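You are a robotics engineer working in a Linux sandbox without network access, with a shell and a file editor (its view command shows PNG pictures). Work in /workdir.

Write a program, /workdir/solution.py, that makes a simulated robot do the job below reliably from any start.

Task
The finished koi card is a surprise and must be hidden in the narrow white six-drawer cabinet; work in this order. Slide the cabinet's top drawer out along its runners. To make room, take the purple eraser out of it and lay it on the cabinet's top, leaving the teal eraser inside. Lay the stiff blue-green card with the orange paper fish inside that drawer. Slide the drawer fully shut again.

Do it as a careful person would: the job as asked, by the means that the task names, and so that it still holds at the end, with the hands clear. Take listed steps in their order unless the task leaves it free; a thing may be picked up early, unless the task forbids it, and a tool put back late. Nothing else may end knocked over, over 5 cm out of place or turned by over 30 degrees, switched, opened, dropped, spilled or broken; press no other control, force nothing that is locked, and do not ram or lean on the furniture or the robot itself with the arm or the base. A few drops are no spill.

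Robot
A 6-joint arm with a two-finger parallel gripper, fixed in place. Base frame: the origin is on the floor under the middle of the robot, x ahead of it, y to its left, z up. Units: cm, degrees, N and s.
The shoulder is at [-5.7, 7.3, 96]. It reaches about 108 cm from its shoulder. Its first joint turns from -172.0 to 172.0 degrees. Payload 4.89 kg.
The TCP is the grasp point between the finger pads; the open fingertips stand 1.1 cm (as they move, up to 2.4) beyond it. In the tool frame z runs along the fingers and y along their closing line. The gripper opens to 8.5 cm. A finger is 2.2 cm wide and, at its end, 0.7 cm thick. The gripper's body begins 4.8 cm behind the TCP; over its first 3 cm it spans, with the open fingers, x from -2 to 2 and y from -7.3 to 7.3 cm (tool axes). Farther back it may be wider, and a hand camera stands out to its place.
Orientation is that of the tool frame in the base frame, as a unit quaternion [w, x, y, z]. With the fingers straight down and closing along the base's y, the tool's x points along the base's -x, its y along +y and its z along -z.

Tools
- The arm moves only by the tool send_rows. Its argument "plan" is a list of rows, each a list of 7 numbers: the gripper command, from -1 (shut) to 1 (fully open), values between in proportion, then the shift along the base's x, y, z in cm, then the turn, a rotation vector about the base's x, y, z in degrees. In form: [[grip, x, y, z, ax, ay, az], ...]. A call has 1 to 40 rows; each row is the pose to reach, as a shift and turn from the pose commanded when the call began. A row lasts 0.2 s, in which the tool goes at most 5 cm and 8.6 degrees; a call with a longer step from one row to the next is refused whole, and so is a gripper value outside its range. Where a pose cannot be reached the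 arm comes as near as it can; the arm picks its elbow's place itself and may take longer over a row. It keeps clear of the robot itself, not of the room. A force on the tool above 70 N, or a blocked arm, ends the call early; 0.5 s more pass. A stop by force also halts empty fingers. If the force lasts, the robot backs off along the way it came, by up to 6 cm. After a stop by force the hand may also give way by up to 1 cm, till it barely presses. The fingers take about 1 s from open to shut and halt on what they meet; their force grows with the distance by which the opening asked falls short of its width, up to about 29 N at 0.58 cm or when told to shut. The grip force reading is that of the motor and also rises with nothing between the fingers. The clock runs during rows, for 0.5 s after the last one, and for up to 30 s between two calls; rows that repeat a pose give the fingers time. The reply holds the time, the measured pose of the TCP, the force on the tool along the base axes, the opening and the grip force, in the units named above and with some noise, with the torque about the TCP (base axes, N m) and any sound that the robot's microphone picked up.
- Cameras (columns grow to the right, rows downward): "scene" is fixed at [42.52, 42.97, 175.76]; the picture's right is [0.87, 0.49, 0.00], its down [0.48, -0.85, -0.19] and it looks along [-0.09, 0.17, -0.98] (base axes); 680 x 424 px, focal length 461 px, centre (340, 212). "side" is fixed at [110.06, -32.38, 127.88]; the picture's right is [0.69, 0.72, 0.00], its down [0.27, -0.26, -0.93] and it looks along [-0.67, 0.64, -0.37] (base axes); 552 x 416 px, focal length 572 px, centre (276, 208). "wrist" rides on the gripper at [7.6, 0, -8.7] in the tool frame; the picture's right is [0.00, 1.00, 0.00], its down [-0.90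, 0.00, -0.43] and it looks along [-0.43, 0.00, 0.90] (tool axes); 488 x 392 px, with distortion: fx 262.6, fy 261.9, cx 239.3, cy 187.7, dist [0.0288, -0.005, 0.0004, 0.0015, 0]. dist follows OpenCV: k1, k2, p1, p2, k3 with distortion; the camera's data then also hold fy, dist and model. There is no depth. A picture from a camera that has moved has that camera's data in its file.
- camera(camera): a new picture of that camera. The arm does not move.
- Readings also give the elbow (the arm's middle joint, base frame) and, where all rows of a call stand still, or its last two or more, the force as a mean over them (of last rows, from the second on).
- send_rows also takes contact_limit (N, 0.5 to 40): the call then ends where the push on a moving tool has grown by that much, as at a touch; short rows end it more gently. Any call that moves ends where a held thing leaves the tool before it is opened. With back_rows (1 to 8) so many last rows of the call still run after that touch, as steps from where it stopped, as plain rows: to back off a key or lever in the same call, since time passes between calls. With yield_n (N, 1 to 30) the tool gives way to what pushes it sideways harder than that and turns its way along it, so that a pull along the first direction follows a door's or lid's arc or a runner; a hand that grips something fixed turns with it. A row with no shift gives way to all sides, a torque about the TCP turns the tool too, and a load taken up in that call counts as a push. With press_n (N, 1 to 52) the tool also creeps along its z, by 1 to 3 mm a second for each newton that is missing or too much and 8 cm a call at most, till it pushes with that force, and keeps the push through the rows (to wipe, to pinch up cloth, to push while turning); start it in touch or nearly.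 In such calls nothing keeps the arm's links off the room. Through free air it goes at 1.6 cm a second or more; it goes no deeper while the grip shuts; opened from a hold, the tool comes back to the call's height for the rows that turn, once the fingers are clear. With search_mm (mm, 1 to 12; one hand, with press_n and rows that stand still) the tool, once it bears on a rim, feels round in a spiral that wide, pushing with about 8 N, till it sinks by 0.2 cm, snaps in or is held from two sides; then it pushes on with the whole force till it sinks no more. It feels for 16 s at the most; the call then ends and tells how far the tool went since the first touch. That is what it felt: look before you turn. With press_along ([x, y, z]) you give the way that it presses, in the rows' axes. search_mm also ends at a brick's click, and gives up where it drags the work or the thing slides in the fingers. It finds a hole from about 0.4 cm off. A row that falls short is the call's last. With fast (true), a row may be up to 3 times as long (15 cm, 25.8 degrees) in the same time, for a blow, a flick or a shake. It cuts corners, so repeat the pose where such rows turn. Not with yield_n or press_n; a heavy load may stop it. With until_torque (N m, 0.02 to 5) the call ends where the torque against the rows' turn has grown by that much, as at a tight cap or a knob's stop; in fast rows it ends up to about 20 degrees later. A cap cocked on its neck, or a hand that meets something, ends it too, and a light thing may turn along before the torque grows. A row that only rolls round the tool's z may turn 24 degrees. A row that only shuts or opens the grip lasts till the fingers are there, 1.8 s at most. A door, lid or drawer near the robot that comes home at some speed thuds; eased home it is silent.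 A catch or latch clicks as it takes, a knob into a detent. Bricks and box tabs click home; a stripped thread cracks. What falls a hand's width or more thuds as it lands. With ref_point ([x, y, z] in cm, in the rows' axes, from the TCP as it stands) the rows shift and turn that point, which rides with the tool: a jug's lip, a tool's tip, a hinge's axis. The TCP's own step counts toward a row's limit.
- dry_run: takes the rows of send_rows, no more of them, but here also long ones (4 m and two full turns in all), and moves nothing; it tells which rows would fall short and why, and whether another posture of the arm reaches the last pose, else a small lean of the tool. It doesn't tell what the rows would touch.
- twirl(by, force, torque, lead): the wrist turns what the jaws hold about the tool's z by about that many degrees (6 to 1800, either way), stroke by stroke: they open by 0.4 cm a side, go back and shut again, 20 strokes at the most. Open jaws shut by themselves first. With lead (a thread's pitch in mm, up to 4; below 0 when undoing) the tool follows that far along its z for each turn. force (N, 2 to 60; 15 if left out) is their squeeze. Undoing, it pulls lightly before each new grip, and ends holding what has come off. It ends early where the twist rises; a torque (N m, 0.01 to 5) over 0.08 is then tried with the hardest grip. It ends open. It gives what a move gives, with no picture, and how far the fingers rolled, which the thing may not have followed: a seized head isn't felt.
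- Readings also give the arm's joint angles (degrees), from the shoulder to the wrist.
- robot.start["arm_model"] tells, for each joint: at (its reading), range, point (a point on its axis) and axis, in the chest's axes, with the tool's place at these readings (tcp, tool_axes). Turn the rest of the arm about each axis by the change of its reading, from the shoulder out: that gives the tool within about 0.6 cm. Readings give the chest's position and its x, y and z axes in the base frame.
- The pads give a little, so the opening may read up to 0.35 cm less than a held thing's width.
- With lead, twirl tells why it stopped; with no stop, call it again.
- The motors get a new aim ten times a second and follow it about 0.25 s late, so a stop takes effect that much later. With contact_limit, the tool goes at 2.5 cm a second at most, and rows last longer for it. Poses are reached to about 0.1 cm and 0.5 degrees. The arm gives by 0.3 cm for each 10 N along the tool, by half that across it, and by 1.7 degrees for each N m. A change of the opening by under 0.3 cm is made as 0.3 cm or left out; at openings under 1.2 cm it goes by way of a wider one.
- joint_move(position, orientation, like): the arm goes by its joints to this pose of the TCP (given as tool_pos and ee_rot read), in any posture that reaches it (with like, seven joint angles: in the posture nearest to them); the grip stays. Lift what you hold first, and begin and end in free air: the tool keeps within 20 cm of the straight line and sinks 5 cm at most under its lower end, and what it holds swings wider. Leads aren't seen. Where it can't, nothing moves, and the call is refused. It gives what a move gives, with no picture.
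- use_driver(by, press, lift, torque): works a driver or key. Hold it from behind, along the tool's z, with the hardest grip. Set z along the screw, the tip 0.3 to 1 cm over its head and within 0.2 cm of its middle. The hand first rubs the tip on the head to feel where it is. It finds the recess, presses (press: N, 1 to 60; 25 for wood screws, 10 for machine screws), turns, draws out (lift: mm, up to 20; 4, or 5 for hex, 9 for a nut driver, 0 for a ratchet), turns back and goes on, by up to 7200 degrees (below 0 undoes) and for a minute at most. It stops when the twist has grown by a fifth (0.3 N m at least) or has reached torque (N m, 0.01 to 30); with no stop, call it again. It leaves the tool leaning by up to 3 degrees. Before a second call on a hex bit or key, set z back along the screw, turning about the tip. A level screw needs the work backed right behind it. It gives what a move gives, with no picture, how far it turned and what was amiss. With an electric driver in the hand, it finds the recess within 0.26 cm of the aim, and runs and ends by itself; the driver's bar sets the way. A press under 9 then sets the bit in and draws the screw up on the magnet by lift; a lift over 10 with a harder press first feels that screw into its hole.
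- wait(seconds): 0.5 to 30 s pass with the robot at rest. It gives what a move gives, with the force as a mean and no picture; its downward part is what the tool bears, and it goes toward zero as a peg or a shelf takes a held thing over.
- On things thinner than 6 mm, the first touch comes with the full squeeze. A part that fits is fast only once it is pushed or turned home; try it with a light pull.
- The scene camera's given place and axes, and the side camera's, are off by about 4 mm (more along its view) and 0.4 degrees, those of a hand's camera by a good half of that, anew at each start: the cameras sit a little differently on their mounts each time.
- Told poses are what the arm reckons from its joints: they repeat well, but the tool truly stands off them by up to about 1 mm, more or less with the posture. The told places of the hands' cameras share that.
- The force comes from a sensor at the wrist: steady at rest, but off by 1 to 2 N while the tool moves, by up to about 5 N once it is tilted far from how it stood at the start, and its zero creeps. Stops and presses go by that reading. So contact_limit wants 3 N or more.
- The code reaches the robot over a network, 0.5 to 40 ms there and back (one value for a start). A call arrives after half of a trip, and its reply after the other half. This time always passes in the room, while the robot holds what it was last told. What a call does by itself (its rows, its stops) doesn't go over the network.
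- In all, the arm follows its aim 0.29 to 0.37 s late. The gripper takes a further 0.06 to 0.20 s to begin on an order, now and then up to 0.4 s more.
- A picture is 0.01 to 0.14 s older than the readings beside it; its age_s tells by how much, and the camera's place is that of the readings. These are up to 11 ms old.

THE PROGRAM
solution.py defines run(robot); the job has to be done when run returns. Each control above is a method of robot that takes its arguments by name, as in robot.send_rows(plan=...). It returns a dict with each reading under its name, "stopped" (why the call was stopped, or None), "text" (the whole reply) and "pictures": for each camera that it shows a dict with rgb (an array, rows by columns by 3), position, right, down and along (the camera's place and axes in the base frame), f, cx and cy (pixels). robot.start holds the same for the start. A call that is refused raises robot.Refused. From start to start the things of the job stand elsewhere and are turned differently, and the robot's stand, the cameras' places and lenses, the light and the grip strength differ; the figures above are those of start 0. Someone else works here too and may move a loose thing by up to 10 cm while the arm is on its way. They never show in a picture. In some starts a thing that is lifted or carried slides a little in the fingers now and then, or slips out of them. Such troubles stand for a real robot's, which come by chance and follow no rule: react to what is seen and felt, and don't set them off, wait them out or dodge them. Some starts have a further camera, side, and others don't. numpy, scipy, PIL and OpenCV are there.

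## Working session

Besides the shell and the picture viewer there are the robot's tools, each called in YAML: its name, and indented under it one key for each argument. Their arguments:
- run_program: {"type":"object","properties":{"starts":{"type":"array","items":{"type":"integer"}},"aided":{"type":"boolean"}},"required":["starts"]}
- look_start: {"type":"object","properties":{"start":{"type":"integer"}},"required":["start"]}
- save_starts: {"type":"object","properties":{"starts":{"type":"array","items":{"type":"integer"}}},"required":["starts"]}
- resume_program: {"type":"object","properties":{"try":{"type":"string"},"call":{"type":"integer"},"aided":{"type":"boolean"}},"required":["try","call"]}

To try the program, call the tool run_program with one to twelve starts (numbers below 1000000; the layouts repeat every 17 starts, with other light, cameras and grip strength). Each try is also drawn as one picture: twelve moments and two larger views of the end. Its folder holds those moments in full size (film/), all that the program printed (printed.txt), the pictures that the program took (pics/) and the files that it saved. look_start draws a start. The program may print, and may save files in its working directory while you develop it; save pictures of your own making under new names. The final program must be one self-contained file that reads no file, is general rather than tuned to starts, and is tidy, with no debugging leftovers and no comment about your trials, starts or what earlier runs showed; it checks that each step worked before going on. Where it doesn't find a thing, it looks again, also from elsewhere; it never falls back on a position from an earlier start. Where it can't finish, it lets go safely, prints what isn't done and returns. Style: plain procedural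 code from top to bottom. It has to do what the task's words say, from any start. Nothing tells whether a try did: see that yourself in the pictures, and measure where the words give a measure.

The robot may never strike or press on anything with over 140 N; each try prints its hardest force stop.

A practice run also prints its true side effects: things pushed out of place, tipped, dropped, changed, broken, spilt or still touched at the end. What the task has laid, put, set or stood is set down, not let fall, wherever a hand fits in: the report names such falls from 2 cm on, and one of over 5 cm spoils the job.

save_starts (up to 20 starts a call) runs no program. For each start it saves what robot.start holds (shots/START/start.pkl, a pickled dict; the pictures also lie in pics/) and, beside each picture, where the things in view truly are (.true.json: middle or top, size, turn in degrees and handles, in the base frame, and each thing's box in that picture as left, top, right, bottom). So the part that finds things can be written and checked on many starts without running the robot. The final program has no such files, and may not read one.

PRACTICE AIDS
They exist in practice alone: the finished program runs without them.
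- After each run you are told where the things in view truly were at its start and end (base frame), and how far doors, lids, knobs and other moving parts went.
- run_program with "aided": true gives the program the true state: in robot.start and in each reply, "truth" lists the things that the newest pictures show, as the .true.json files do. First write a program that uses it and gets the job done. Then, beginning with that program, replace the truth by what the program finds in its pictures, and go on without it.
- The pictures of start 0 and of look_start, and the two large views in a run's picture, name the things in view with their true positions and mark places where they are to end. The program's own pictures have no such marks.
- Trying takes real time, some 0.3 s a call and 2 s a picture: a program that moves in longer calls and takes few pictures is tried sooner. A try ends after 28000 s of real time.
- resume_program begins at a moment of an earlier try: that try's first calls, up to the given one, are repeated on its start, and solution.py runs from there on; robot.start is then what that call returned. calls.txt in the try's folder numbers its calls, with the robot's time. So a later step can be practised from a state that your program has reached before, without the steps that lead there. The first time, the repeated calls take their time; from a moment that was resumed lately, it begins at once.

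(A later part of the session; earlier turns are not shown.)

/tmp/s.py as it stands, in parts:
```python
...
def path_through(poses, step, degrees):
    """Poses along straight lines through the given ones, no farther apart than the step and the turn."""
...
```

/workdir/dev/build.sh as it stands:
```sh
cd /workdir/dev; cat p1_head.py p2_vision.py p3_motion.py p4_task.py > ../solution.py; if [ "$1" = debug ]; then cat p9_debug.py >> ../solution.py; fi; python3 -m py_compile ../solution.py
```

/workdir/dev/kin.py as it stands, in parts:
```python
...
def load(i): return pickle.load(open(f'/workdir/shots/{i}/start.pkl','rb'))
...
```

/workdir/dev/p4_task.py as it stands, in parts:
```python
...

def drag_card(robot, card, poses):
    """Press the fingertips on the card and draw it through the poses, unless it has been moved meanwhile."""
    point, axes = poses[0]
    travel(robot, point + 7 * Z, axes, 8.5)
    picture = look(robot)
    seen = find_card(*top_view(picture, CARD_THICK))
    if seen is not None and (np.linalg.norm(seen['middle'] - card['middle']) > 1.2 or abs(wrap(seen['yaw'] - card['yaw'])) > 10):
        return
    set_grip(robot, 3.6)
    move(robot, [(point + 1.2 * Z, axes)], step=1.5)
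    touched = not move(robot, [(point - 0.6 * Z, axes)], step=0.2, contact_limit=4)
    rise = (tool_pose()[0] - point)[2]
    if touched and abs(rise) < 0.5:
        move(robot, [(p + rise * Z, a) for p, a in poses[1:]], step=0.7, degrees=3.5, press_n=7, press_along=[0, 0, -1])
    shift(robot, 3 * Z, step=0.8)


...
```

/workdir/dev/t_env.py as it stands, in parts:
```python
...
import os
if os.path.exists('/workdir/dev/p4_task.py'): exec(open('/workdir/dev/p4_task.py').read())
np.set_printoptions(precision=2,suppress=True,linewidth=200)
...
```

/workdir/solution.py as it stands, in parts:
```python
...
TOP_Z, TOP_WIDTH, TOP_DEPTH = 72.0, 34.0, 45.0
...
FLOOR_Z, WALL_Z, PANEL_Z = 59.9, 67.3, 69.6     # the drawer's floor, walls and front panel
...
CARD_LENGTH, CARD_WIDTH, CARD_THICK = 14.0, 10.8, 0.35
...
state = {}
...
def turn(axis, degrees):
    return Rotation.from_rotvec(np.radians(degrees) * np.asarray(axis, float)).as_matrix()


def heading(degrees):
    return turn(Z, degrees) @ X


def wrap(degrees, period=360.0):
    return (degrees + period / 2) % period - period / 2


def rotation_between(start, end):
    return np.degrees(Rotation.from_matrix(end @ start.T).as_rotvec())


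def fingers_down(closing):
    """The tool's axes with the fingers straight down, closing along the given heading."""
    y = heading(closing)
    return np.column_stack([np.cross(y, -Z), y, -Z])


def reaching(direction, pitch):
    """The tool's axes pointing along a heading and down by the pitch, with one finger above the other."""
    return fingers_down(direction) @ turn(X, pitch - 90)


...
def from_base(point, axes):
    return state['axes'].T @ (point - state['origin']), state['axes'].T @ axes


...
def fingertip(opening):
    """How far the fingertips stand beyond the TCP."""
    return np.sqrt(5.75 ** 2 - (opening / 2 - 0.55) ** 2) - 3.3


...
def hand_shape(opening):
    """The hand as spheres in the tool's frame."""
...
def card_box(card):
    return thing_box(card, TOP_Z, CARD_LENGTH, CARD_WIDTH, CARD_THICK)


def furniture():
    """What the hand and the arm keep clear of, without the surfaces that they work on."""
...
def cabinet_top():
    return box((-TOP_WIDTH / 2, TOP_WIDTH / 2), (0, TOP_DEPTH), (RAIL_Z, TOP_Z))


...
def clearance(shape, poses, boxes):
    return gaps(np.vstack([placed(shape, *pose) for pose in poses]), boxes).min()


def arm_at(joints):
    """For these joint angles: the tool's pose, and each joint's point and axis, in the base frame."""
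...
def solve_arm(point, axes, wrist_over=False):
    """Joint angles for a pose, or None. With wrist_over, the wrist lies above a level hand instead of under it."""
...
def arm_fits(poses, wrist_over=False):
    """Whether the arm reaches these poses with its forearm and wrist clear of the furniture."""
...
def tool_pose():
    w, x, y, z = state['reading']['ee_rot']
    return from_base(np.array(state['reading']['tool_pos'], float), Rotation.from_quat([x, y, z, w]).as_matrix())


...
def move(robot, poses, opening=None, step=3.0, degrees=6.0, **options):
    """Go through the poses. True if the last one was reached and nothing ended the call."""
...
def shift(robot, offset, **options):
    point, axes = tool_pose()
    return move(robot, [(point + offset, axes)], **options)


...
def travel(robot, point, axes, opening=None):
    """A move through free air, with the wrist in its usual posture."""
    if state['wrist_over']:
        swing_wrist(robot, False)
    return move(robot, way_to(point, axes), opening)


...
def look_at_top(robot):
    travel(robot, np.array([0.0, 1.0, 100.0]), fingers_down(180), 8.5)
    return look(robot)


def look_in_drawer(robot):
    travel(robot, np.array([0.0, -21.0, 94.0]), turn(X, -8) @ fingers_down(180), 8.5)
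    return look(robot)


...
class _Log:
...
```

resume_program:
  try: "007_start1"
  call: 31
  aided: true

```text
start 1: the program ran to its end; ended at 496 s after 127 calls; force stops 0; side effects: none; picture: runs/008_start1/film.png
truly, at the start (base frame, cm): top paper cabinet drawer middle [32.0, 82.9, 62.6], slid to 0.0 (shut 0.0, open 36.5); paper cabinet top top [32.0, 92.1, 72.0], turned 0.0 degrees; koi slider card middle [28.0, 84.7, 72.2], turned -124.0 degrees; paper koi middle [30.6, 87.9, 72.5], slid to 0.0 (shut 0.0, open 8.6)
truly, at the end (base frame, cm): top paper cabinet drawer middle [32.0, 46.6, 62.6], slid to 36.31 (shut 0.0, open 36.5); eraser middle [40.9, 81.3, 72.6], turned -15.0 degrees; paper cabinet top top [32.0, 92.1, 72.0], turned 0.0 degrees; koi slider card middle [27.3, 84.8, 72.2], turned -133.0 degrees; top paper cabinet drawer inside top [32.0, 54.9, 59.9], turned 0.0 degrees; paper koi middle [30.4, 87.5, 72.5], slid to 0.0 (shut 0.0, open 8.6); eraser middle [39.0, 70.3, 60.5], turned -25.0 degrees; plywood square middle [64.0, 85.0, 78.2], turned 3.0 degrees; tape roll middle [32.0, 103.0, 74.3], turned 0.0 degrees; tape roll middle [25.6, 103.0, 74.3], turned 0.0 degrees; tape roll middle [38.4, 103.0, 74.3], turned 0.0 degrees; stamp platform lid middle [72.5, 68.4, 89.4], turned to 105.0 degrees (shut -1.0, open 105.0); tape stand middle [32.0, 103.0, 74.7], turned 0.0 degrees; marker cap middle [62.6, 98.3, 91.2], turned 0.0 degrees; tape roll middle [19.2, 103.0, 74.3], turned 0.0 degrees; tape roll middle [44.8, 103.0, 74.3], turned 0.0 degrees
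truly, parts that move: top paper cabinet drawer slides from 0 (shut) to 365 (open) mm: 0 at the start, 0 to 363.1 on the way, 363.1 at the end; paper koi slides from 0 (shut) to 86 (open) mm: 0 at the start, 0 to 0 on the way, 0 at the end; stamp platform lid turns from -1 (shut) to 105 (open) degrees: 105 at the start, 105 to 105 on the way, 105 at the end; second paper cabinet drawer slides from 0 (shut) to 365 (open) mm: 0 at the start, 0 to 0 on the way, 0 at the end; third paper cabinet drawer slides from 0 (shut) to 365 (open) mm: 0 at the start, 0 to 0 on the way, 0 at the end; fourth paper cabinet drawer slides from 0 (shut) to 365 (open) mm: 0 at the start, 0 to 0 on the way, 0 at the end
3.6 7 -30 0 tool [  0.3  -0.3 -29.8] card -1.0 [-0.1  0.1] F [0.7, -1.6, 6.7] M [0.07, 0.1, 0.07] 3.64
3.6 14 30 0 tool [ 0.7 -0.3 30. ] card 0.0 [-0.  -0.2] F [-0.3, 2.9, 13.6] M [0.15, 0.07, -0.12] 3.69
5.0 7 -30 0 tool [  0.3  -0.3 -30.3] card -3.0 [-0.2  0.1] F [0.6, -0.3, 6.3] M [0.04, 0.01, 0.09] 5.04
5.0 14 30 0 tool [ 0.6 -0.1 29.7] card 1.0 [ 0.1 -0. ] F [-0.5, 0.1, 14.2] M [-0.04, 0.27, -0.18] 5.12
7.0 7 -30 0 tool [  0.1  -0.2 -30. ] card -7.0 [-0.3  0.2] F [0.5, -1.2, 7.7] M [0.06, 0.07, 0.13] 7.07
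7.0 14 30 0 tool [ 0.1  0.  29.5] card 7.0 [ 0.3 -0.3] F [0.2, -2.2, 13.1] M [0.11, 0.11, -0.2] 7.15
7.0 20 -30 0 tool [  0.6  -0.2 -30.1] card -5.0 [-0.3  0.2] F [0.2, -1.8, 18.6] M [0.02, 0.05, 0.23] 7.36
7.0 4 30 0 tool [ 0.2 -0.1 29.8] card 1.0 [-0.  -0.1] F [0.3, -0.2, 4.8] M [0.01, 0.07, -0.1] 7.05
7.0 14 -30 4 tool [ -0.   -0.3 -29.7] card -27.0 [-0.3  4.2] F [0.4, -2.0, 13.7] M [-0.17, -0.06, 0.18] 7.15
5.0 14 30 -4 tool [ 0.7 -0.2 29.5] card 25.0 [ 0.1 -4.1] F [1.0, 3.0, 14.8] M [0.11, 0.18, -0.16] 5.12
```

```bash
cd /workdir; cat > dev/x_rot.py <<'E'

def run(robot):
    robot = _Log(robot)
    state.update(_pk.load(open('/workdir/runs/007_start1/c31.pkl', 'rb'))['state'])
    def truth():
        r = robot.camera(camera='wrist')
        for t in r['truth']:
            if t['name'] == 'koi slider card':
                p = from_base(np.array(t['centre']), np.eye(3))[0]
                return p[:2], t['yaw']
    for opening, force, dyaw, radius, n, rate, pitch in ((3.6, 7, -40, 0.8, 8, 2, 0), (3.6, 12, 40, 0.8, 8, 2, 0), (4.6, 10, -40, 0.8, 8, 2, 0), (4.6, 10, 40, 0.8, 8, 1.2, 0), (4.6, 10, -40, 1.0, 6, 2, 0), (3.6, 10, 40, 1.0, 6, 1.2, 0), (3.6, 10, -40, 1.0, 6, 2, 20), (3.6, 10, 40, 0.6, 6, 1.2, 0)):
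        look_at_top(robot)
        m, yaw = truth()
        axes = fingers_down(yaw + 270) @ turn(Y, -pitch)
        c = np.append(m - 1.0 * heading(yaw)[:2], TOP_Z + CARD_THICK) - axes @ np.array([-1.1 * np.sign(round(axes[2, 0], 3)), 0, fingertip(opening)])
        travel(robot, c + 1.2 * Z, axes, opening)
        move(robot, [(c - 0.6 * Z, axes)], step=0.2, contact_limit=4)
        p = tool_pose()[0]
        N = int(np.ceil(abs(dyaw) / rate / n)) * n
        poses = []
        for k in range(1, N + 1):
            R = turn(Z, dyaw * k / N); spot = np.append(m - 1.0 * heading(yaw)[:2], 0)
            poses.append((spot + R @ (p - spot) + radius * (heading(360 * k / n) - X), R @ axes))
        move(robot, poses, step=1.5, degrees=3.5, press_n=force, press_along=[0, 0, -1])
        r = state['reading']
        got = rotation_between(axes, tool_pose()[1])
        shift(robot, 3 * Z, step=0.8)
        look_at_top(robot)
        m2, yaw2 = truth()
        print(opening, force, dyaw, radius, n, rate, pitch, 'tool', got.round(1), 'card', round(wrap(yaw2 - yaw), 1), (m2 - m).round(1), 'F', r['force'], 'M', r['moment'], r['gripper_width'])
E
bash dev/build.sh debug; cat dev/x_rot.py >> solution.py
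```

```text
(no output)
```

resume_program:
  try: "007_start1"
  call: 31
  aided: true

```text
start 1: the program ran to its end; ended at 399 s after 96 calls; force stops 0; side effects: none; picture: runs/009_start1/film.png
truly, at the start (base frame, cm): top paper cabinet drawer middle [32.0, 82.9, 62.6], slid to 0.0 (shut 0.0, open 36.5); paper cabinet top top [32.0, 92.1, 72.0], turned 0.0 degrees; koi slider card middle [28.0, 84.7, 72.2], turned -124.0 degrees; paper koi middle [30.6, 87.9, 72.5], slid to 0.0 (shut 0.0, open 8.6)
truly, at the end (base frame, cm): top paper cabinet drawer middle [32.0, 46.6, 62.6], slid to 36.31 (shut 0.0, open 36.5); eraser middle [40.9, 81.3, 72.6], turned -15.0 degrees; paper cabinet top top [32.0, 92.1, 72.0], turned 0.0 degrees; koi slider card middle [28.6, 84.1, 72.2], turned -124.0 degrees; top paper cabinet drawer inside top [32.0, 54.9, 59.9], turned 0.0 degrees; paper koi middle [31.2, 87.3, 72.5], slid to 0.02 (shut 0.0, open 8.6); eraser middle [39.0, 70.3, 60.5], turned -25.0 degrees; plywood square middle [64.0, 85.0, 78.2], turned 3.0 degrees; tape roll middle [32.0, 103.0, 74.3], turned 0.0 degrees; tape roll middle [25.6, 103.0, 74.3], turned 0.0 degrees; tape roll middle [38.4, 103.0, 74.3], turned 0.0 degrees; stamp platform lid middle [72.5, 68.4, 89.4], turned to 105.0 degrees (shut -1.0, open 105.0); tape stand middle [32.0, 103.0, 74.7], turned 0.0 degrees; marker cap middle [62.6, 98.3, 91.2], turned 0.0 degrees; tape roll middle [19.2, 103.0, 74.3], turned 0.0 degrees; tape roll middle [44.8, 103.0, 74.3], turned 0.0 degrees
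truly, parts that move: top paper cabinet drawer slides from 0 (shut) to 365 (open) mm: 0 at the start, 0 to 363.1 on the way, 363.1 at the end; paper koi slides from 0 (shut) to 86 (open) mm: 0 at the start, 0 to 0.2 on the way, 0.2 at the end; stamp platform lid turns from -1 (shut) to 105 (open) degrees: 105 at the start, 105 to 105 on the way, 105 at the end; second paper cabinet drawer slides from 0 (shut) to 365 (open) mm: 0 at the start, 0 to 0 on the way, 0 at the end; third paper cabinet drawer slides from 0 (shut) to 365 (open) mm: 0 at the start, 0 to 0 on the way, 0 at the end
3.6 7 -40 0.8 8 2 0 tool [ -0.1   0.1 -39.9] card -35.0 [-0.4  0.3] F [-0.8, -2.6, 7.6] M [0.02, 0.14, 0.02] 3.64
3.6 12 40 0.8 8 2 0 tool [ 0.3  0.1 39.8] card 37.0 [ 0.6 -0.5] F [-1.5, -4.1, 12.6] M [0.01, 0.08, -0.05] 3.59
4.6 10 -40 0.8 8 2 0 tool [  0.2  -0.3 -39.7] card -36.0 [-0.3  0.3] F [-1.0, -2.9, 10.2] M [-0.05, 0.14, 0.09] 4.73
4.6 10 40 0.8 8 1.2 0 tool [-0.1 -0.3 39.9] card 37.0 [ 0.7 -0.6] F [-2.0, -2.4, 10.0] M [-0.03, 0.17, 0.0] 4.6
4.6 10 -40 1.0 6 2 0 tool [ -0.2   0.1 -40.1] card -39.0 [-0.5  0.3] F [-2.6, -3.1, 12.3] M [-0.08, -0.04, 0.01] 4.73
3.6 10 40 1.0 6 1.2 0 tool [ 0.3 -0.1 39.9] card 40.0 [ 0.4 -0.5] F [-1.2, -4.2, 12.5] M [0.08, 0.13, 0.0] 3.64
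3.6 10 -40 1.0 6 2 20 tool [ -0.    0.1 -39.7] card -39.0 [-0.5  0.5] F [-2.0, -2.5, 10.5] M [-0.1, 0.18, 0.05] 3.69
3.6 10 40 0.6 6 1.2 0 tool [-0.1  0.3 39.8] card 35.0 [ 0.6 -0.4] F [-2.6, -2.3, 11.0] M [-0.06, 0.0, -0.05] 3.69
```

```bash
cd /workdir; python3 - <<'E'
import re
p='dev/p4_task.py'; s=open(p).read()
s=s.replace('''def drag_card(robot, card, poses):''','''def circling(poses):
    """The path through the poses with small circles laid over it: the card turns only while it slides."""
    path = path_through(poses, 0.7, 2.0)
    if np.linalg.norm(rotation_between(poses[0][1], poses[-1][1])) < 10:
        return path
    count = len(path)
    return [(point + min(1.0, (k + 1) / 2, (count - 1 - k) / 2) * heading(60 * k), axes) for k, (point, axes) in enumerate(path)]


def drag_card(robot, card, poses):''')
s=s.replace('''move(robot, [(p + rise * Z, a) for p, a in poses[1:]], step=0.7, degrees=3.5, press_n=7, press_along=[0, 0, -1])''','''move(robot, circling([(p + rise * Z, a) for p, a in poses]), step=2.0, press_n=10, press_along=[0, 0, -1])''')
open(p,'w').write(s)
E
bash dev/build.sh debug
cat > dev/sum.py <<'E'
import sys,glob,re,collections
for d in sorted(sum((glob.glob(f'/workdir/runs/{a}*') for a in sys.argv[1:]),[]), key=lambda d:(d.split('_')[0],int(d.split('start')[-1]))):
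    try: L=open(d+'/log.txt').read().splitlines()
    except Exception as e: print(d,e); continue
    c=collections.Counter()
    for l in L:
        w=l.split()
        if w[1]=='came': c[w[2].split('<')[0]]+=1
    print(d.split('/')[-1], len(L), dict(c), open(d+'/printed.txt').read().strip()[-80:])
E
```

```text
(no output)
```

run_program:
  starts: [0,2,4,6,11,12]
  aided: true

```text
start 0: the program ran to its end; ended at 254 s after 84 calls; force stops 0; side effects: none; picture: runs/010_start0/film.png
truly, at the start (base frame, cm): top paper cabinet drawer middle [32.0, 87.9, 62.6], slid to 0.0 (shut 0.0, open 36.5); paper cabinet top top [32.0, 97.1, 72.0], turned 0.0 degrees; koi slider card middle [41.1, 81.3, 72.2], turned -35.0 degrees
truly, at the end (base frame, cm): top paper cabinet drawer middle [32.0, 87.9, 62.6], slid to -0.0 (shut 0.0, open 36.5); eraser middle [23.1, 86.4, 72.6], turned 37.0 degrees; paper cabinet top top [32.0, 97.1, 72.0], turned 0.0 degrees; koi slider card middle [38.2, 87.4, 60.1], turned -90.0 degrees; plywood square middle [64.0, 90.0, 78.2], turned 3.0 degrees; tape roll middle [32.0, 108.0, 74.3], turned 0.0 degrees; stamp platform lid middle [72.5, 73.4, 89.4], turned to 105.0 degrees (shut -1.0, open 105.0); tape roll middle [25.6, 108.0, 74.3], turned 0.0 degrees; tape roll middle [38.4, 108.0, 74.3], turned 0.0 degrees; marker cap middle [62.6, 103.3, 91.2], turned 0.0 degrees; tape stand middle [32.0, 108.0, 74.7], turned 0.0 degrees; paper koi middle [38.5, 91.5, 60.4], slid to 0.01 (shut 0.0, open 8.6); tape roll middle [19.2, 108.0, 74.3], turned 0.0 degrees; tape roll middle [44.8, 108.0, 74.3], turned 0.0 degrees; marker cap middle [60.2, 107.5, 91.2], turned 0.0 degrees; marker middle [62.6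, 103.3, 85.8], turned 0.0 degrees
truly, parts that move: top paper cabinet drawer slides from 0 (shut) to 365 (open) mm: 0 at the start, 0 to 363.1 on the way, -0 at the end; paper koi slides from 0 (shut) to 86 (open) mm: 0 at the start, 0 to 0.1 on the way, 0.1 at the end; stamp platform lid turns from -1 (shut) to 105 (open) degrees: 105 at the start, 105 to 105 on the way, 105 at the end; second paper cabinet drawer slides from 0 (shut) to 365 (open) mm: 0 at the start, 0 to 0 on the way, 0 at the end; third paper cabinet drawer slides from 0 (shut) to 365 (open) mm: 0 at the start, 0 to 0 on the way, 0 at the end; fourth paper cabinet drawer slides from 0 (shut) to 365 (open) mm: 0 at the start, 0 to 0 on the way, 0 at the end
Done: the eraser lies on the cabinet and the card is shut in the top drawer.

start 2: the program ran to its end; ended at 265 s after 85 calls; force stops 0; side effects: none; picture: runs/010_start2/film.png
truly, at the start (base frame, cm): top paper cabinet drawer middle [37.0, 82.9, 62.6], slid to 0.0 (shut 0.0, open 36.5); paper cabinet top top [37.0, 92.1, 72.0], turned 0.0 degrees; koi slider card middle [42.7, 75.4, 72.2], turned 96.0 degrees
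truly, at the end (base frame, cm): top paper cabinet drawer middle [37.0, 82.9, 62.6], slid to -0.0 (shut 0.0, open 36.5); eraser middle [33.8, 87.5, 72.6], turned 168.0 degrees; paper cabinet top top [37.0, 92.1, 72.0], turned 0.0 degrees; koi slider card middle [43.2, 82.5, 60.1], turned 90.0 degrees; paper koi middle [42.8, 78.4, 60.4], slid to 0.0 (shut 0.0, open 8.6); tape roll middle [37.0, 103.0, 74.3], turned 0.0 degrees; plywood square middle [69.0, 85.0, 78.2], turned 3.0 degrees; tape roll middle [30.6, 103.0, 74.3], turned 0.0 degrees; tape roll middle [43.4, 103.0, 74.3], turned 0.0 degrees; stamp platform lid middle [77.5, 68.4, 89.4], turned to 105.0 degrees (shut -1.0, open 105.0); marker cap middle [67.6, 98.3, 91.2], turned 0.0 degrees; tape stand middle [37.0, 103.0, 74.7], turned 0.0 degrees; tape roll middle [24.2, 103.0, 74.3], turned 0.0 degrees; tape roll middle [49.8, 103.0, 74.3], turned 0.0 degrees; marker cap middle [65.2, 102.5, 91.2], turned 0.0 degrees; marker middle [67.6, 98.3, 85.8], turned 0.0 degrees
truly, parts that move: top paper cabinet drawer slides from 0 (shut) to 365 (open) mm: 0 at the start, 0 to 362.5 on the way, -0 at the end; paper koi slides from 0 (shut) to 86 (open) mm: 0 at the start, 0 to 0 on the way, 0 at the end; stamp platform lid turns from -1 (shut) to 105 (open) degrees: 105 at the start, 105 to 105 on the way, 105 at the end; second paper cabinet drawer slides from 0 (shut) to 365 (open) mm: 0 at the start, 0 to 0 on the way, 0 at the end; third paper cabinet drawer slides from 0 (shut) to 365 (open) mm: 0 at the start, 0 to 0 on the way, 0 at the end; fourth paper cabinet drawer slides from 0 (shut) to 365 (open) mm: 0 at the start, 0 to 0 on the way, 0 at the end
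Done: the eraser lies on the cabinet and the card is shut in the top drawer.

start 4: the program ran to its end; ended at 272 s after 93 calls; force stops 0; side effects: none; picture: runs/010_start4/film.png
truly, at the start (base frame, cm): top paper cabinet drawer middle [32.0, 82.9, 62.6], slid to 0.0 (shut 0.0, open 36.5); paper cabinet top top [32.0, 92.1, 72.0], turned 0.0 degrees; koi slider card middle [21.8, 85.1, 72.2], turned 2.0 degrees; stamp platform middle [72.5, 56.5, 79.1], turned 0.0 degrees
truly, at the end (base frame, cm): top paper cabinet drawer middle [32.0, 82.9, 62.6], slid to 0.0 (shut 0.0, open 36.5); eraser middle [34.8, 85.5, 72.6], turned 162.0 degrees; paper cabinet top top [32.0, 92.1, 72.0], turned 0.0 degrees; koi slider card middle [38.0, 82.6, 60.1], turned -90.0 degrees; plywood square middle [64.0, 85.0, 78.2], turned 3.0 degrees; tape roll middle [32.0, 103.0, 74.3], turned 0.0 degrees; tape roll middle [38.4, 103.0, 74.3], turned 0.0 degrees; tape roll middle [25.6, 103.0, 74.3], turned 0.0 degrees; stamp platform lid middle [72.5, 68.4, 89.4], turned to 105.0 degrees (shut -1.0, open 105.0); tape stand middle [32.0, 103.0, 74.7], turned 0.0 degrees; tape roll middle [44.8, 103.0, 74.3], turned 0.0 degrees; tape roll middle [19.2, 103.0, 74.3], turned 0.0 degrees; marker cap middle [60.2, 102.5, 91.2], turned 0.0 degrees; marker middle [62.6, 98.3, 85.8], turned 0.0 degrees
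truly, parts that move: top paper cabinet drawer slides from 0 (shut) to 365 (open) mm: 0 at the start, 0 to 362.6 on the way, 0 at the end; paper koi slides from 0 (shut) to 86 (open) mm: 0 at the start, 0 to 0.1 on the way, 0.1 at the end; stamp platform lid turns from -1 (shut) to 105 (open) degrees: 105 at the start, 105 to 105 on the way, 105 at the end; second paper cabinet drawer slides from 0 (shut) to 365 (open) mm: 0 at the start, 0 to 0 on the way, 0 at the end; third paper cabinet drawer slides from 0 (shut) to 365 (open) mm: 0 at the start, 0 to 0 on the way, 0 at the end; fourth paper cabinet drawer slides from 0 (shut) to 365 (open) mm: 0 at the start, 0 to 0 on the way, 0 at the end
Done: the eraser lies on the cabinet and the card is shut in the top drawer.

start 6: the program ran to its end; ended at 96 s after 28 calls; force stops 0; side effects: none; picture: runs/010_start6/film.png
truly, at the start (base frame, cm): top paper cabinet drawer middle [81.3, 36.0, 62.6], slid to 0.0 (shut 0.0, open 36.5); paper cabinet top top [87.8, 42.5, 72.0], turned -45.0 degrees; koi slider card middle [79.5, 29.3, 72.2], turned -107.0 degrees; paper koi middle [81.1, 33.2, 72.5], slid to 0.0 (shut 0.0, open 8.6)
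truly, at the end (base frame, cm): top paper cabinet drawer middle [56.2, 10.9, 62.6], slid to 35.49 (shut 0.0, open 36.5); eraser middle [72.3, 30.8, 60.5], turned 164.0 degrees; paper cabinet top top [87.8, 42.5, 72.0], turned -45.0 degrees; koi slider card middle [79.5, 29.3, 72.2], turned -107.0 degrees; top paper cabinet drawer inside top [62.0, 16.8, 59.9], turned -45.0 degrees; paper koi middle [81.1, 33.2, 72.5], slid to 0.0 (shut 0.0, open 8.6); eraser middle [78.9, 23.8, 60.5], turned -70.0 degrees; stamp platform middle [91.2, -11.3, 79.1], turned -45.0 degrees
truly, parts that move: top paper cabinet drawer slides from 0 (shut) to 365 (open) mm: 0 at the start, 0 to 362 on the way, 354.9 at the end; paper koi slides from 0 (shut) to 86 (open) mm: 0 at the start, 0 to 0 on the way, 0 at the end; stamp platform lid turns from -1 (shut) to 105 (open) degrees: 105 at the start, 105 to 105 on the way, 105 at the end; second paper cabinet drawer slides from 0 (shut) to 365 (open) mm: 0 at the start, 0 to 0 on the way, 0 at the end; third paper cabinet drawer slides from 0 (shut) to 365 (open) mm: 0 at the start, 0 to 0 on the way, 0 at the end; fourth paper cabinet drawer slides from 0 (shut) to 365 (open) mm: 0 at the start, 0 to 0 on the way, 0 at the end
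Not done: the hand has no room to grip the purple eraser

start 11: the program crashed; ended at 146 s after 54 calls; force stops 0; side effects: none; picture: runs/010_start11/film.png
truly, at the start (base frame, cm): top paper cabinet drawer middle [32.0, 87.9, 62.6], slid to 0.0 (shut 0.0, open 36.5); paper cabinet top top [32.0, 97.1, 72.0], turned 0.0 degrees; koi slider card middle [43.2, 93.7, 72.2], turned -65.0 degrees
truly, at the end (base frame, cm): top paper cabinet drawer middle [32.0, 51.7, 62.6], slid to 36.2 (shut 0.0, open 36.5); eraser middle [22.8, 86.5, 72.6], turned -180.0 degrees; paper cabinet top top [32.0, 97.1, 72.0], turned 0.0 degrees; koi slider card middle [36.8, 76.7, 72.2], turned -1.0 degrees; top paper cabinet drawer inside top [32.0, 60.0, 59.9], turned 0.0 degrees; paper koi middle [32.7, 77.1, 72.5], slid to 0.0 (shut 0.0, open 8.6); eraser middle [34.8, 70.8, 60.5], turned -26.0 degrees; stamp platform lid middle [72.5, 73.4, 89.4], turned to 105.0 degrees (shut -1.0, open 105.0); stamp platform middle [72.5, 61.5, 79.1], turned 0.0 degrees
truly, parts that move: top paper cabinet drawer slides from 0 (shut) to 365 (open) mm: 0 at the start, 0 to 362 on the way, 362 at the end; paper koi slides from 0 (shut) to 86 (open) mm: 0 at the start, 0 to 0 on the way, 0 at the end; stamp platform lid turns from -1 (shut) to 105 (open) degrees: 105 at the start, 105 to 105 on the way, 105 at the end; second paper cabinet drawer slides from 0 (shut) to 365 (open) mm: 0 at the start, 0 to 0 on the way, 0 at the end; third paper cabinet drawer slides from 0 (shut) to 365 (open) mm: 0 at the start, 0 to 0 on the way, 0 at the end; fourth paper cabinet drawer slides from 0 (shut) to 365 (open) mm: 0 at the start, 0 to 0 on the way, 0 at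 the end
Traceback (most recent call last):
  File "solution.py", line 1173, in run
    _run(_Log(robot))
    ~~~~^^^^^^^^^^^^^
  File "solution.py", line 1136, in run
    hide_card(robot)
    ~~~~~~~~~^^^^^^^
  File "solution.py", line 1115, in hide_card
    if pinch_card(robot, card) is not None:
       ~~~~~~~~~~^^^^^^^^^^^^^
  File "solution.py", line 1017, in pinch_card
    swing_wrist(robot, True)
    ~~~~~~~~~~~^^^^^^^^^^^^^
  File "solution.py", line 564, in swing_wrist
    state['reading'] = robot.joint_move(position=point.tolist(), orientation=[w, x, y, z], like=like.tolist())
                       ~~~~~~~~~~~~~~~~^^^^^^^^^^^^^^^^^^^^^^^^^^^^^^^^^^^^^^^^^^^^^^^^^^^^^^^^^^^^^^^^^^^^^^^
  File "solution.py", line 1154, in call
    r = getattr(s.r, name)(**kw)
Refused: it found no way there; nothing moved

start 12: the program ran to its end; ended at 256 s after 86 calls; force stops 0; side effects: none; picture: runs/010_start12/film.png
truly, at the start (base frame, cm): top paper cabinet drawer middle [27.0, 77.9, 62.6], slid to 0.0 (shut 0.0, open 36.5); paper cabinet top top [27.0, 87.1, 72.0], turned 0.0 degrees; koi slider card middle [22.1, 72.2, 72.2], turned -104.0 degrees
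truly, at the end (base frame, cm): top paper cabinet drawer middle [27.0, 77.9, 62.6], slid to -0.0 (shut 0.0, open 36.5); eraser middle [30.1, 84.3, 72.6], turned -29.0 degrees; paper cabinet top top [27.0, 87.1, 72.0], turned 0.0 degrees; koi slider card middle [33.2, 77.5, 60.1], turned 90.0 degrees; paper koi middle [32.9, 73.4, 60.4], slid to 0.0 (shut 0.0, open 8.6); plywood square middle [59.0, 80.0, 78.2], turned 3.0 degrees; tape roll middle [27.0, 98.0, 74.3], turned 0.0 degrees; stamp platform lid middle [67.5, 63.4, 89.4], turned to 105.0 degrees (shut -1.0, open 105.0); tape roll middle [33.4, 98.0, 74.3], turned 0.0 degrees; tape roll middle [20.6, 98.0, 74.3], turned 0.0 degrees; marker cap middle [57.6, 93.3, 91.2], turned 0.0 degrees; tape stand middle [27.0, 98.0, 74.7], turned 0.0 degrees; tape roll middle [39.8, 98.0, 74.3], turned 0.0 degrees; tape roll middle [14.2, 98.0, 74.3], turned 0.0 degrees; marker cap middle [55.2, 97.5, 91.2], turned 0.0 degrees; marker middle [57.6, 93.3, 85.8], turned 0.0 degrees
truly, parts that move: top paper cabinet drawer slides from 0 (shut) to 365 (open) mm: 0 at the start, 0 to 363.9 on the way, -0 at the end; paper koi slides from 0 (shut) to 86 (open) mm: 0 at the start, 0 to 0 on the way, 0 at the end; stamp platform lid turns from -1 (shut) to 105 (open) degrees: 105 at the start, 105 to 105 on the way, 105 at the end; second paper cabinet drawer slides from 0 (shut) to 365 (open) mm: 0 at the start, 0 to 0 on the way, 0 at the end; third paper cabinet drawer slides from 0 (shut) to 365 (open) mm: 0 at the start, 0 to 0 on the way, 0 at the end; fourth paper cabinet drawer slides from 0 (shut) to 365 (open) mm: 0 at the start, 0 to 0 on the way, 0 at the end
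Done: the eraser lies on the cabinet and the card is shut in the top drawer.
```

```bash
cd /workdir; tail -n +10 runs/010_start6/log.txt; tail -8 runs/010_start11/log.txt; ls runs/010_start6/pics
```

```text
 10 send slide_drawer<open_drawer t32 p(-0.1,-31.17,65.23) F(-8,3,3.8) w1.25 g24
 11 send slide_drawer<open_drawer t36 p(-0.2,-39.04,65.23) F(-11,3,10.9) w1.25 g23
 12 send slide_drawer<open_drawer t40 p(-0.2,-40.58,65.24) F(-12,3,10.5) w1.25 g23
 13 send set_grip<leave_handle<open_drawer t42 p(-0.2,-40.60,65.24) F(0,0,0.2) w3.21 g0
 14 send leave_handle<open_drawer t44 p(0.2,-41.77,67.24) F(-1,1,-0.1) w3.21 g0
 15 send leave_handle<open_drawer t47 p(-0.0,-28.02,84.01) F(-0,0,-0.2) w3.21 g0
 16 send travel<look_in_drawer<open_drawer t54 p(0.0,-20.99,94.00) F(-0,-1,0.3) w8.53 g0
 17 came look_in_drawer<open_drawer era(-4.5,1.0,60.5,-144,t0) koi(3.3,7.4,72.2,-62,t0) era(6.7,2.3,60.5,-25,t0)
 18 dry_ in_reach<plan_eraser_grip<take_out_eraser every row is in reach
 19 send travel<pick_eraser<take_out_eraser t66 p(-1.9,-7.50,84.01) F(1,1,-0.3) w8.25 g0
 20 send pick_eraser<take_out_eraser t68 p(-2.0,-7.55,74.01) F(1,1,-0.3) w8.25 g0
 21 send pick_eraser<take_out_eraser t74 p(-2.0,-2.27,64.90) F(1,0,-0.9) w8.25 g0
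 22 came pick_eraser<take_out_eraser era(-4.5,1.0,60.5,-144,t0) koi(3.3,7.4,72.2,-62,t0) era(6.7,2.3,60.5,-25,t0)
 23 send pick_eraser<take_out_eraser t77 p(-3.2,-0.41,62.53) F(1,1,-0.5) w8.25 g0
 24 send set_grip<pick_eraser<take_out_eraser t80 p(-3.2,-0.40,62.52) F(1,1,-0.4) w0.0 g19
 25 send set_grip<pick_eraser<take_out_eraser t83 p(-3.2,-0.41,62.52) F(1,1,-0.5) w8.25 g0
 26 send pick_eraser<take_out_eraser t87 p(-1.9,-7.59,77.08) F(2,1,-1.0) w8.25 g0
 27 send travel<look_in_drawer<take_out_eraser t96 p(0.0,-20.92,94.01) F(1,-0,0.6) w8.53 g0
 28 came look_in_drawer<take_out_eraser era(-2.9,3.4,60.5,-151,t0) koi(3.3,7.4,72.2,-62,t0) era(6.7,3.0,60.5,-25,t0)
 46 send drag_card<slide_card<hide_card t131 p(6.9,5.66,74.65) F(-0,-0,0.5) w3.63 g0 STOP stopped in row 9: the force on the tool changed by as much as was asked; the commanded pos
 47 send drag_card<slide_card<hide_card t134 p(6.9,2.38,74.63) F(-0,3,9.7) w3.67 g2
 48 send shift<drag_card<slide_card<hide_card t135 p(6.9,2.21,77.00) F(-0,0,-0.6) w3.63 g0
 49 send travel<look_at_top<card_on_top<hide_card t138 p(0.0,0.98,100.04) F(-1,0,0.0) w8.5 g0
 50 came look_at_top<card_on_top<hide_card era(-9.3,12.0,72.6,180,t0) koi(4.7,2.2,72.2,-1,t0) era(2.7,-3.7,60.5,-26,t0)
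 51 send travel<look_in_drawer<hide_card t142 p(0.0,-20.96,93.99) F(0,-1,0.1) w8.5 g0
 52 came look_in_drawer<hide_card era(-9.3,12.0,72.6,180,t0) koi(4.7,2.2,72.2,-1,t0) era(2.7,-3.7,60.5,-26,t0)
 53 send swing_wrist<pinch_card<hide_card t146 p(0.0,-14.06,97.94) F(0,0,-0.2) w8.5 g0
000_scene.json
000_scene.png
000_side.json
000_side.png
000_wrist.json
000_wrist.png
001_scene.json
001_scene.png
003_wrist.json
003_wrist.png
023_wrist.json
023_wrist.png
030_wrist.json
030_wrist.png
039_wrist.json
039_wrist.png
```

View /workdir/runs/010_start6/film.png

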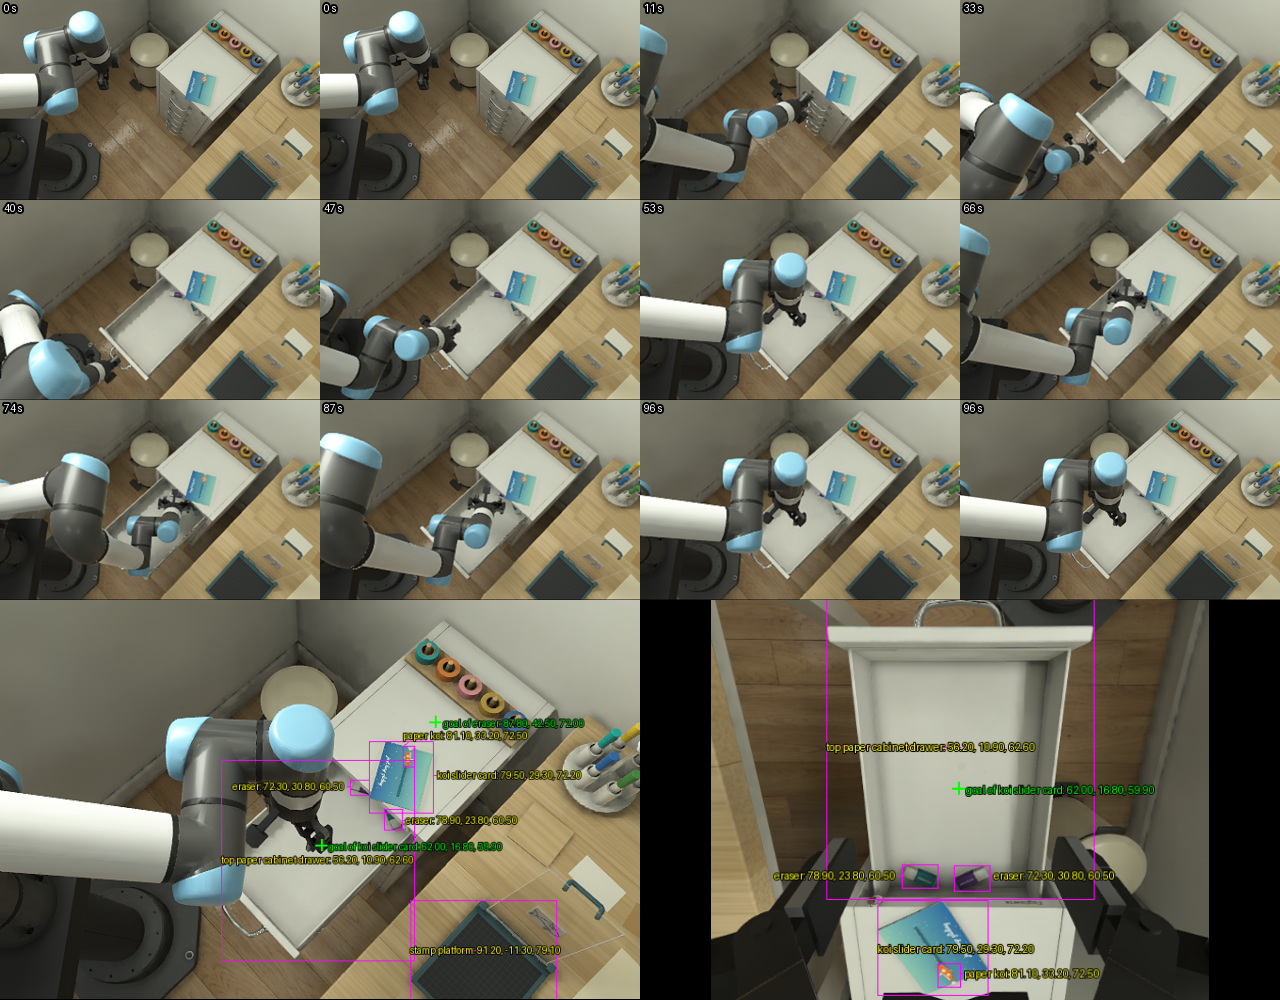

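```bash
cd /workdir; cat > /tmp/a.py <<'E'
import pickle,sys,numpy as np,glob
np.set_printoptions(precision=1,suppress=True,linewidth=150)
exec(open('/workdir/solution.py').read())
for d,c in (('010_start11',52),('010_start0',None),('010_start2',None),('010_start12',None),('010_start4',None),('010_start6',17)):
    fs=sorted(glob.glob(f'/workdir/runs/{d}/c*.pkl'),key=lambda f:int(f.split('/c')[-1][:-4]))
    st=pickle.load(open(fs[-1],'rb'))['state']; state.clear(); state.update(st)
    p=np.array([0,-14.,98])
    print(d, state['origin'], solve_arm(p,reaching(90,80),False), solve_arm(p,reaching(90,30),True))
    for f in fs:
        s=pickle.load(open(f,'rb'))['state']
        if s['wrist_over']: print('   ',s['reading']['joint angles'])
print(state['arm']['range'], state['arm']['at'])
E
python3 /tmp/a.py; grep -n joint runs/010_start{0,11}/calls.txt | cut -c1-300; tail -3 runs/010_start11/calls.txt | cut -c1-300
```

```text
010_start11 [32.1 74.5  0. ] [ 52.6  20.1   0.   93.1 121.2  84.   53. ] [  40.1   23.5    0.    92.9  -15.5  -48.5 -120.7]
010_start0 [32.  74.3  0. ] [ 52.6  19.9   0.   93.5 121.3  83.9  53. ] [  40.    23.3    0.    93.3  -15.4  -48.4 -120.8]
    [45.2, 56.8, 0.0, 46.5, -50.3, -66.0, -129.1]
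010_start2 [36.8 69.5  0. ] [ 46.1  17.3   0.   96.8 121.3  83.1  46.5] [  31.4   23.6    0.    94.   -20.4  -42.3 -129.4]
    [39.3, 55.1, 0.0, 50.4, -50.5, -63.5, -135.4]
010_start12 [27.  64.3  0. ] [ 50.1   5.5   0.  111.5 124.7  83.6  50.2] [  32.4   10.6    0.   111.6  -15.2  -42.7 -128.6]
    [49.6, 34.3, 0.0, 87.5, -30.6, -67.7, -125.3]
010_start4 [32.  69.5  0. ] [ 49.6  14.4   0.  100.8 122.8  83.5  49.9] [  34.9   19.2    0.    99.8  -16.3  -44.7 -125.7]
    [52.0, 40.4, 0.0, 76.5, -34.4, -69.5, -122.7]
010_start6 [72.  26.4  0. ] [  0.   10.9   0.  105.1 123.   82.9  45.2] [ -16.8   18.1    0.   102.6  -20.3  -40.  -133.4]
[[-170.  170.]
 [ -95.  112.]
 [   0.    0.]
 [   2.  164.]
 [ -66.  273.]
 [-170.  170.]
 [-175.  175.]] [ 16.9  -0.3   0.  121.4 121.   90.   16.9]
runs/010_start0/calls.txt:53:53 144.0 s joint_move
runs/010_start0/calls.txt:70:70 200.7 s joint_move
51 141.5 s send_rows
52 141.5 s camera
53 146.2 s send_rows
```

```bash
cd /workdir; cat > /tmp/a.py <<'E'
import pickle,sys,numpy as np,glob
np.set_printoptions(precision=1,suppress=True,linewidth=170)
exec(open('/workdir/solution.py').read())
def loc(q): 
    t,ax,pts,d=arm_at(q); return from_base(t,ax)[0], from_base(t,ax)[1][:,2], [from_base(p,np.eye(3))[0] for p in pts[4:7]]
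for d in ('010_start11','010_start6'):
    fs=sorted(glob.glob(f'/workdir/runs/{d}/c*.pkl'),key=lambda f:int(f.split('/c')[-1][:-4]))
    st=pickle.load(open(fs[-1],'rb'))['state']; state.clear(); state.update(st)
    p=np.array([0,-14.,98])
    a,b=solve_arm(p,reaching(90,80),False), solve_arm(p,reaching(90,30),True)
    print(d)
    for s in np.linspace(0,1,7):
        q=a+s*(b-a); t,z,w=loc(q); print(q,t,round(np.linalg.norm(t-p),1),z*10,w[0],w[2])
E
python3 /tmp/a.py
```

```text
010_start11
[ 52.6  20.1   0.   93.1 121.2  84.   53. ] [ -0. -14.  98.] 0.0 [ 0.   1.7 -9.8] [  4.1 -33.8 120.4] [ -0.  -16.5 112. ]
[50.5 20.7  0.  93.1 98.4 61.9 24.1] [-10.4 -16.3  96.7] 10.7 [-5.1  1.2 -8.5] [  5.7 -34.7 120. ] [ -3.1 -18.  108.8]
[48.5 21.3  0.  93.  75.6 39.8 -4.9] [-17.4 -16.4 101.1] 17.8 [-8.4  2.1 -5. ] [  7.3 -35.7 119.5] [ -5.4 -19.3 108.2]
[ 46.4  21.8   0.   93.   52.9  17.7 -33.8] [-18.3 -13.4 106.7] 20.3 [-8.7  4.6 -1.4] [  8.8 -36.8 119. ] [ -5.8 -20.  108.7]
[ 44.3  22.4   0.   92.9  30.1  -4.3 -62.8] [-13.4  -9.7 108.7] 17.7 [-6.4  7.7  0.1] [ 10.4 -37.9 118.5] [ -4.3 -20.6 108.6]
[ 42.2  23.    0.   92.9   7.3 -26.4 -91.8] [ -6.   -8.9 105.1] 10.6 [-2.9  9.5 -1.4] [ 11.8 -39.1 118. ] [ -1.9 -22.4 107.1]
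[  40.1   23.5    0.    92.9  -15.5  -48.5 -120.7] [ -0. -14.  98.] 0.0 [-0.   8.7 -5. ] [ 13.3 -40.4 117.5] [ -0.  -26.3 105.1]
010_start6
[  0.   10.9   0.  105.1 123.   82.9  45.2] [ -0. -14.  98.] 0.0 [ 0.   1.7 -9.8] [  1.9 -34.2 120.6] [  0.  -16.5 112. ]
[ -2.8  12.1   0.  104.7  99.1  62.4  15.4] [ -9.9 -15.5  96.5] 10.1 [-5.1  1.7 -8.4] [  3.9 -35.3 119.9] [ -2.6 -17.8 108.4]
[ -5.6  13.3   0.  104.3  75.3  41.9 -14.3] [-16.3 -14.9 100.6] 16.5 [-8.2  2.9 -4.9] [  5.8 -36.5 119.2] [ -4.7 -19.1 107.6]
[ -8.4  14.5   0.  103.8  51.4  21.4 -44.1] [-16.7 -12.  105.9] 18.5 [-8.2  5.5 -1.4] [  7.6 -37.8 118.6] [ -5.  -19.8 107.9]
[-11.2  15.7   0.  103.4  27.5   0.9 -73.9] [-11.5  -8.9 107.9] 16.0 [-5.7  8.2  0. ] [  9.4 -39.3 117.8] [ -3.5 -20.6 107.9]
[ -14.    16.9    0.   103.     3.6  -19.5 -103.6] [ -4.6  -8.9 104.6] 9.5 [-2.2  9.6 -1.5] [ 11.2 -40.9 117.1] [ -1.4 -22.6 106.7]
[ -16.8   18.1    0.   102.6  -20.3  -40.  -133.4] [ -0. -14.  98.] 0.0 [-0.   8.7 -5. ] [ 12.8 -42.6 116.4] [ -0.  -26.3 105.1]
```

```bash
cd /workdir; cat > dev/x_rake.py <<'E'

def run(robot):
    robot = _Log(robot)
    state.update(_pk.load(open('/workdir/runs/010_start6/c17.pkl', 'rb'))['state'])
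    def truth():
        r = robot.camera(camera='wrist')
        out = []
        for t in r['truth']:
            if t['name'] == 'eraser':
                p = from_base(np.array(t['centre']), np.eye(3))[0]
                out.append((p.round(1).tolist(), round(wrap(t['yaw'] + 45)), t['tilt']))
            if t['name'] == 'top paper cabinet drawer': out.append(t['now'])
        return out
    for pitch, force, opening, off in ((48, 4, 0, 0), (48, 8, 0, 0), (30, 5, 0, 1.8), (0, 5, 0, 1.8), (0, 5, 0, -1.5)):
        look_in_drawer(robot)
        t = truth(); print('before', t)
        e = min((x for x in t if isinstance(x, tuple)), key=lambda x: x[0][0])
        place = np.array(e[0][:2]) + off * heading(e[1])[:2]
        axes = fingers_down(180) @ turn(Y, -pitch)
        if axes[1, 2] < 0: axes = fingers_down(180) @ turn(Y, pitch)
        lowest = np.array([-1.1 * np.sign(round(axes[2, 0], 3)), 0, fingertip(opening)])
        c = np.append(place, FLOOR_Z + 1.2) - axes @ lowest
        print('clear', clearance(hand_shape(opening), [(c, axes), (c + 1.2 * Z, axes)], furniture() + [cabinet_top(), card_box(state['card'])]), arm_fits([(c, axes)]))
        back = c - 8 * Y + 1.2 * Z
        travel(robot, np.append(back[:2], 84), axes, opening)
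        move(robot, [(back + 4 * Z, axes)], step=2)
        move(robot, [(back, axes), (c + 1.0 * Z, axes)], step=1, contact_limit=6)
        move(robot, [(c - 0.6 * Z, axes)], step=0.15, contact_limit=3)
        p = tool_pose()[0]
        move(robot, [(p - 4 * Y, axes)], step=0.4, press_n=force, press_along=[0, 0, -1])
        r = state['reading']
        print(pitch, force, 'rise', (p - c).round(2), 'F', (state['axes'].T @ r['force']).round(1))
        move(robot, [(tool_pose()[0] + 1.5 * Z, axes), (back - 2 * Y + Z, axes)], step=1)
    look_in_drawer(robot); print(truth())
E
bash dev/build.sh debug; cat dev/x_rake.py >> solution.py; head -20 runs/010_start6/calls.txt | tail -5
```

```text
16 53.5 s send_rows
17 53.5 s camera
18 57.3 s dry_run
19 65.7 s send_rows
20 67.8 s send_rows
```

resume_program:
  try: "010_start6"
  call: 17
  aided: true

```text
start 6: the program ran to its end; ended at 162 s after 48 calls; force stops 0; side effects: none; picture: runs/011_start6/film.png
truly, at the start (base frame, cm): top paper cabinet drawer middle [81.3, 36.0, 62.6], slid to 0.0 (shut 0.0, open 36.5); paper cabinet top top [87.8, 42.5, 72.0], turned -45.0 degrees; koi slider card middle [79.5, 29.3, 72.2], turned -107.0 degrees; paper koi middle [81.1, 33.2, 72.5], slid to 0.0 (shut 0.0, open 8.6)
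truly, at the end (base frame, cm): top paper cabinet drawer middle [57.7, 12.5, 62.6], slid to 33.29 (shut 0.0, open 36.5); eraser middle [71.6, 32.4, 60.5], turned 171.0 degrees; paper cabinet top top [87.8, 42.5, 72.0], turned -45.0 degrees; koi slider card middle [79.5, 29.3, 72.2], turned -107.0 degrees; top paper cabinet drawer inside top [63.6, 18.3, 59.9], turned -45.0 degrees; paper koi middle [81.1, 33.2, 72.5], slid to 0.0 (shut 0.0, open 8.6); eraser middle [80.5, 25.3, 60.5], turned -70.0 degrees; stamp platform middle [91.2, -11.3, 79.1], turned -45.0 degrees
truly, parts that move: top paper cabinet drawer slides from 0 (shut) to 365 (open) mm: 0 at the start, 0 to 362 on the way, 332.9 at the end; paper koi slides from 0 (shut) to 86 (open) mm: 0 at the start, 0 to 0 on the way, 0 at the end; stamp platform lid turns from -1 (shut) to 105 (open) degrees: 105 at the start, 105 to 105 on the way, 105 at the end; second paper cabinet drawer slides from 0 (shut) to 365 (open) mm: 0 at the start, 0 to 0 on the way, 0 at the end; third paper cabinet drawer slides from 0 (shut) to 365 (open) mm: 0 at the start, 0 to 0 on the way, 0 at the end; fourth paper cabinet drawer slides from 0 (shut) to 365 (open) mm: 0 at the start, 0 to 0 on the way, 0 at the end
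before [36.2, ([-4.5, 1.0, 60.5], -144, 0), ([6.7, 2.3, 60.5], -25, 0)]
clear 1.7344127129577196 False
48 4 rise [-0.08 -3.71  1.44] F [-0.4  0.7 -0.7]
before [33.38, ([-4.5, 3.9, 60.5], -144, 0), ([6.8, 5.2, 60.5], -26, 0)]
clear -0.39641613137167653 False
48 8 rise [-0.05 -7.91  2.26] F [-0.2  0.6 -0.7]
before [33.29, ([-4.5, 4.0, 60.5], -144, 0), ([6.8, 5.2, 60.5], -25, 0)]
clear -1.3710106258546666 True
30 5 rise [-0.01 -1.73  0.93] F [-0.3  0.3  0.4]
before [33.29, ([-4.5, 4.0, 60.5], -144, 0), ([6.8, 5.2, 60.5], -25, 0)]
clear -1.7390661570677437 True
0 5 rise [-0.04 -4.83  1.21] F [0.1 0.5 0.5]
before [33.29, ([-4.5, 4.0, 60.5], -144, 0), ([6.8, 5.2, 60.5], -25, 0)]
clear -1.7390661570677437 True
0 5 rise [-0.05 -6.83  1.22] F [-0.6  0.3  0.9]
[33.29, ([-4.5, 4.0, 60.5], -144, 0), ([6.8, 5.2, 60.5], -25, 0)]
```

```bash
cd /workdir; head -12 runs/011_start6/log.txt | cut -c1-200; ls runs/011_start6/film
```

```text
  1 send travel<look_in_drawer t55 p(0.0,-21.00,94.01) F(-0,-1,0.4) w8.53 g0
  2 came look_in_drawer era(-4.5,1.0,60.5,-144,t0) koi(3.3,7.4,72.2,-62,t0) era(6.7,2.3,60.5,-25,t0)
  3 came truth era(-4.5,1.0,60.5,-144,t0) koi(3.3,7.4,72.2,-62,t0) era(6.7,2.3,60.5,-25,t0)
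  4 send travel t60 p(-4.5,-8.06,84.07) F(-1,1,-0.1) w0.0 g16
  5 send  t62 p(-4.5,-8.07,68.70) F(-0,0,-0.1) w0.0 g16
  6 send  t67 p(-4.6,-5.79,65.79) F(-0,1,-0.6) w0.0 g16 STOP stopped in row 9: the arm was blocked (forearm on something outside); the commanded pose i
  7 send  t71 p(-4.6,-3.77,64.98) F(-0,0,-0.6) w0.0 g15 STOP stopped in row 18: the arm was blocked (forearm on something outside); the commanded pose 
  8 send  t73 p(-4.3,-5.02,66.10) F(-0,1,-0.7) w0.0 g16 STOP stopped in row 5: the arm was blocked (forearm on something outside); the commanded pose i
  9 send  t75 p(-4.5,-10.08,65.71) F(-0,0,-0.4) w0.0 g16
 10 send travel<look_in_drawer t80 p(-0.0,-21.03,94.08) F(0,-0,0.1) w8.53 g0
 11 came look_in_drawer era(-4.5,3.9,60.5,-144,t0) koi(3.3,7.4,72.2,-62,t0) era(6.8,5.2,60.5,-26,t0)
 12 came truth era(-4.5,3.9,60.5,-144,t0) koi(3.3,7.4,72.2,-62,t0) era(6.8,5.2,60.5,-26,t0)
00_0s.png
01_18s.png
02_40s.png
03_53s.png
04_67s.png
05_80s.png
06_87s.png
07_101s.png
08_114s.png
09_129s.png
10_147s.png
11_162s.png
```

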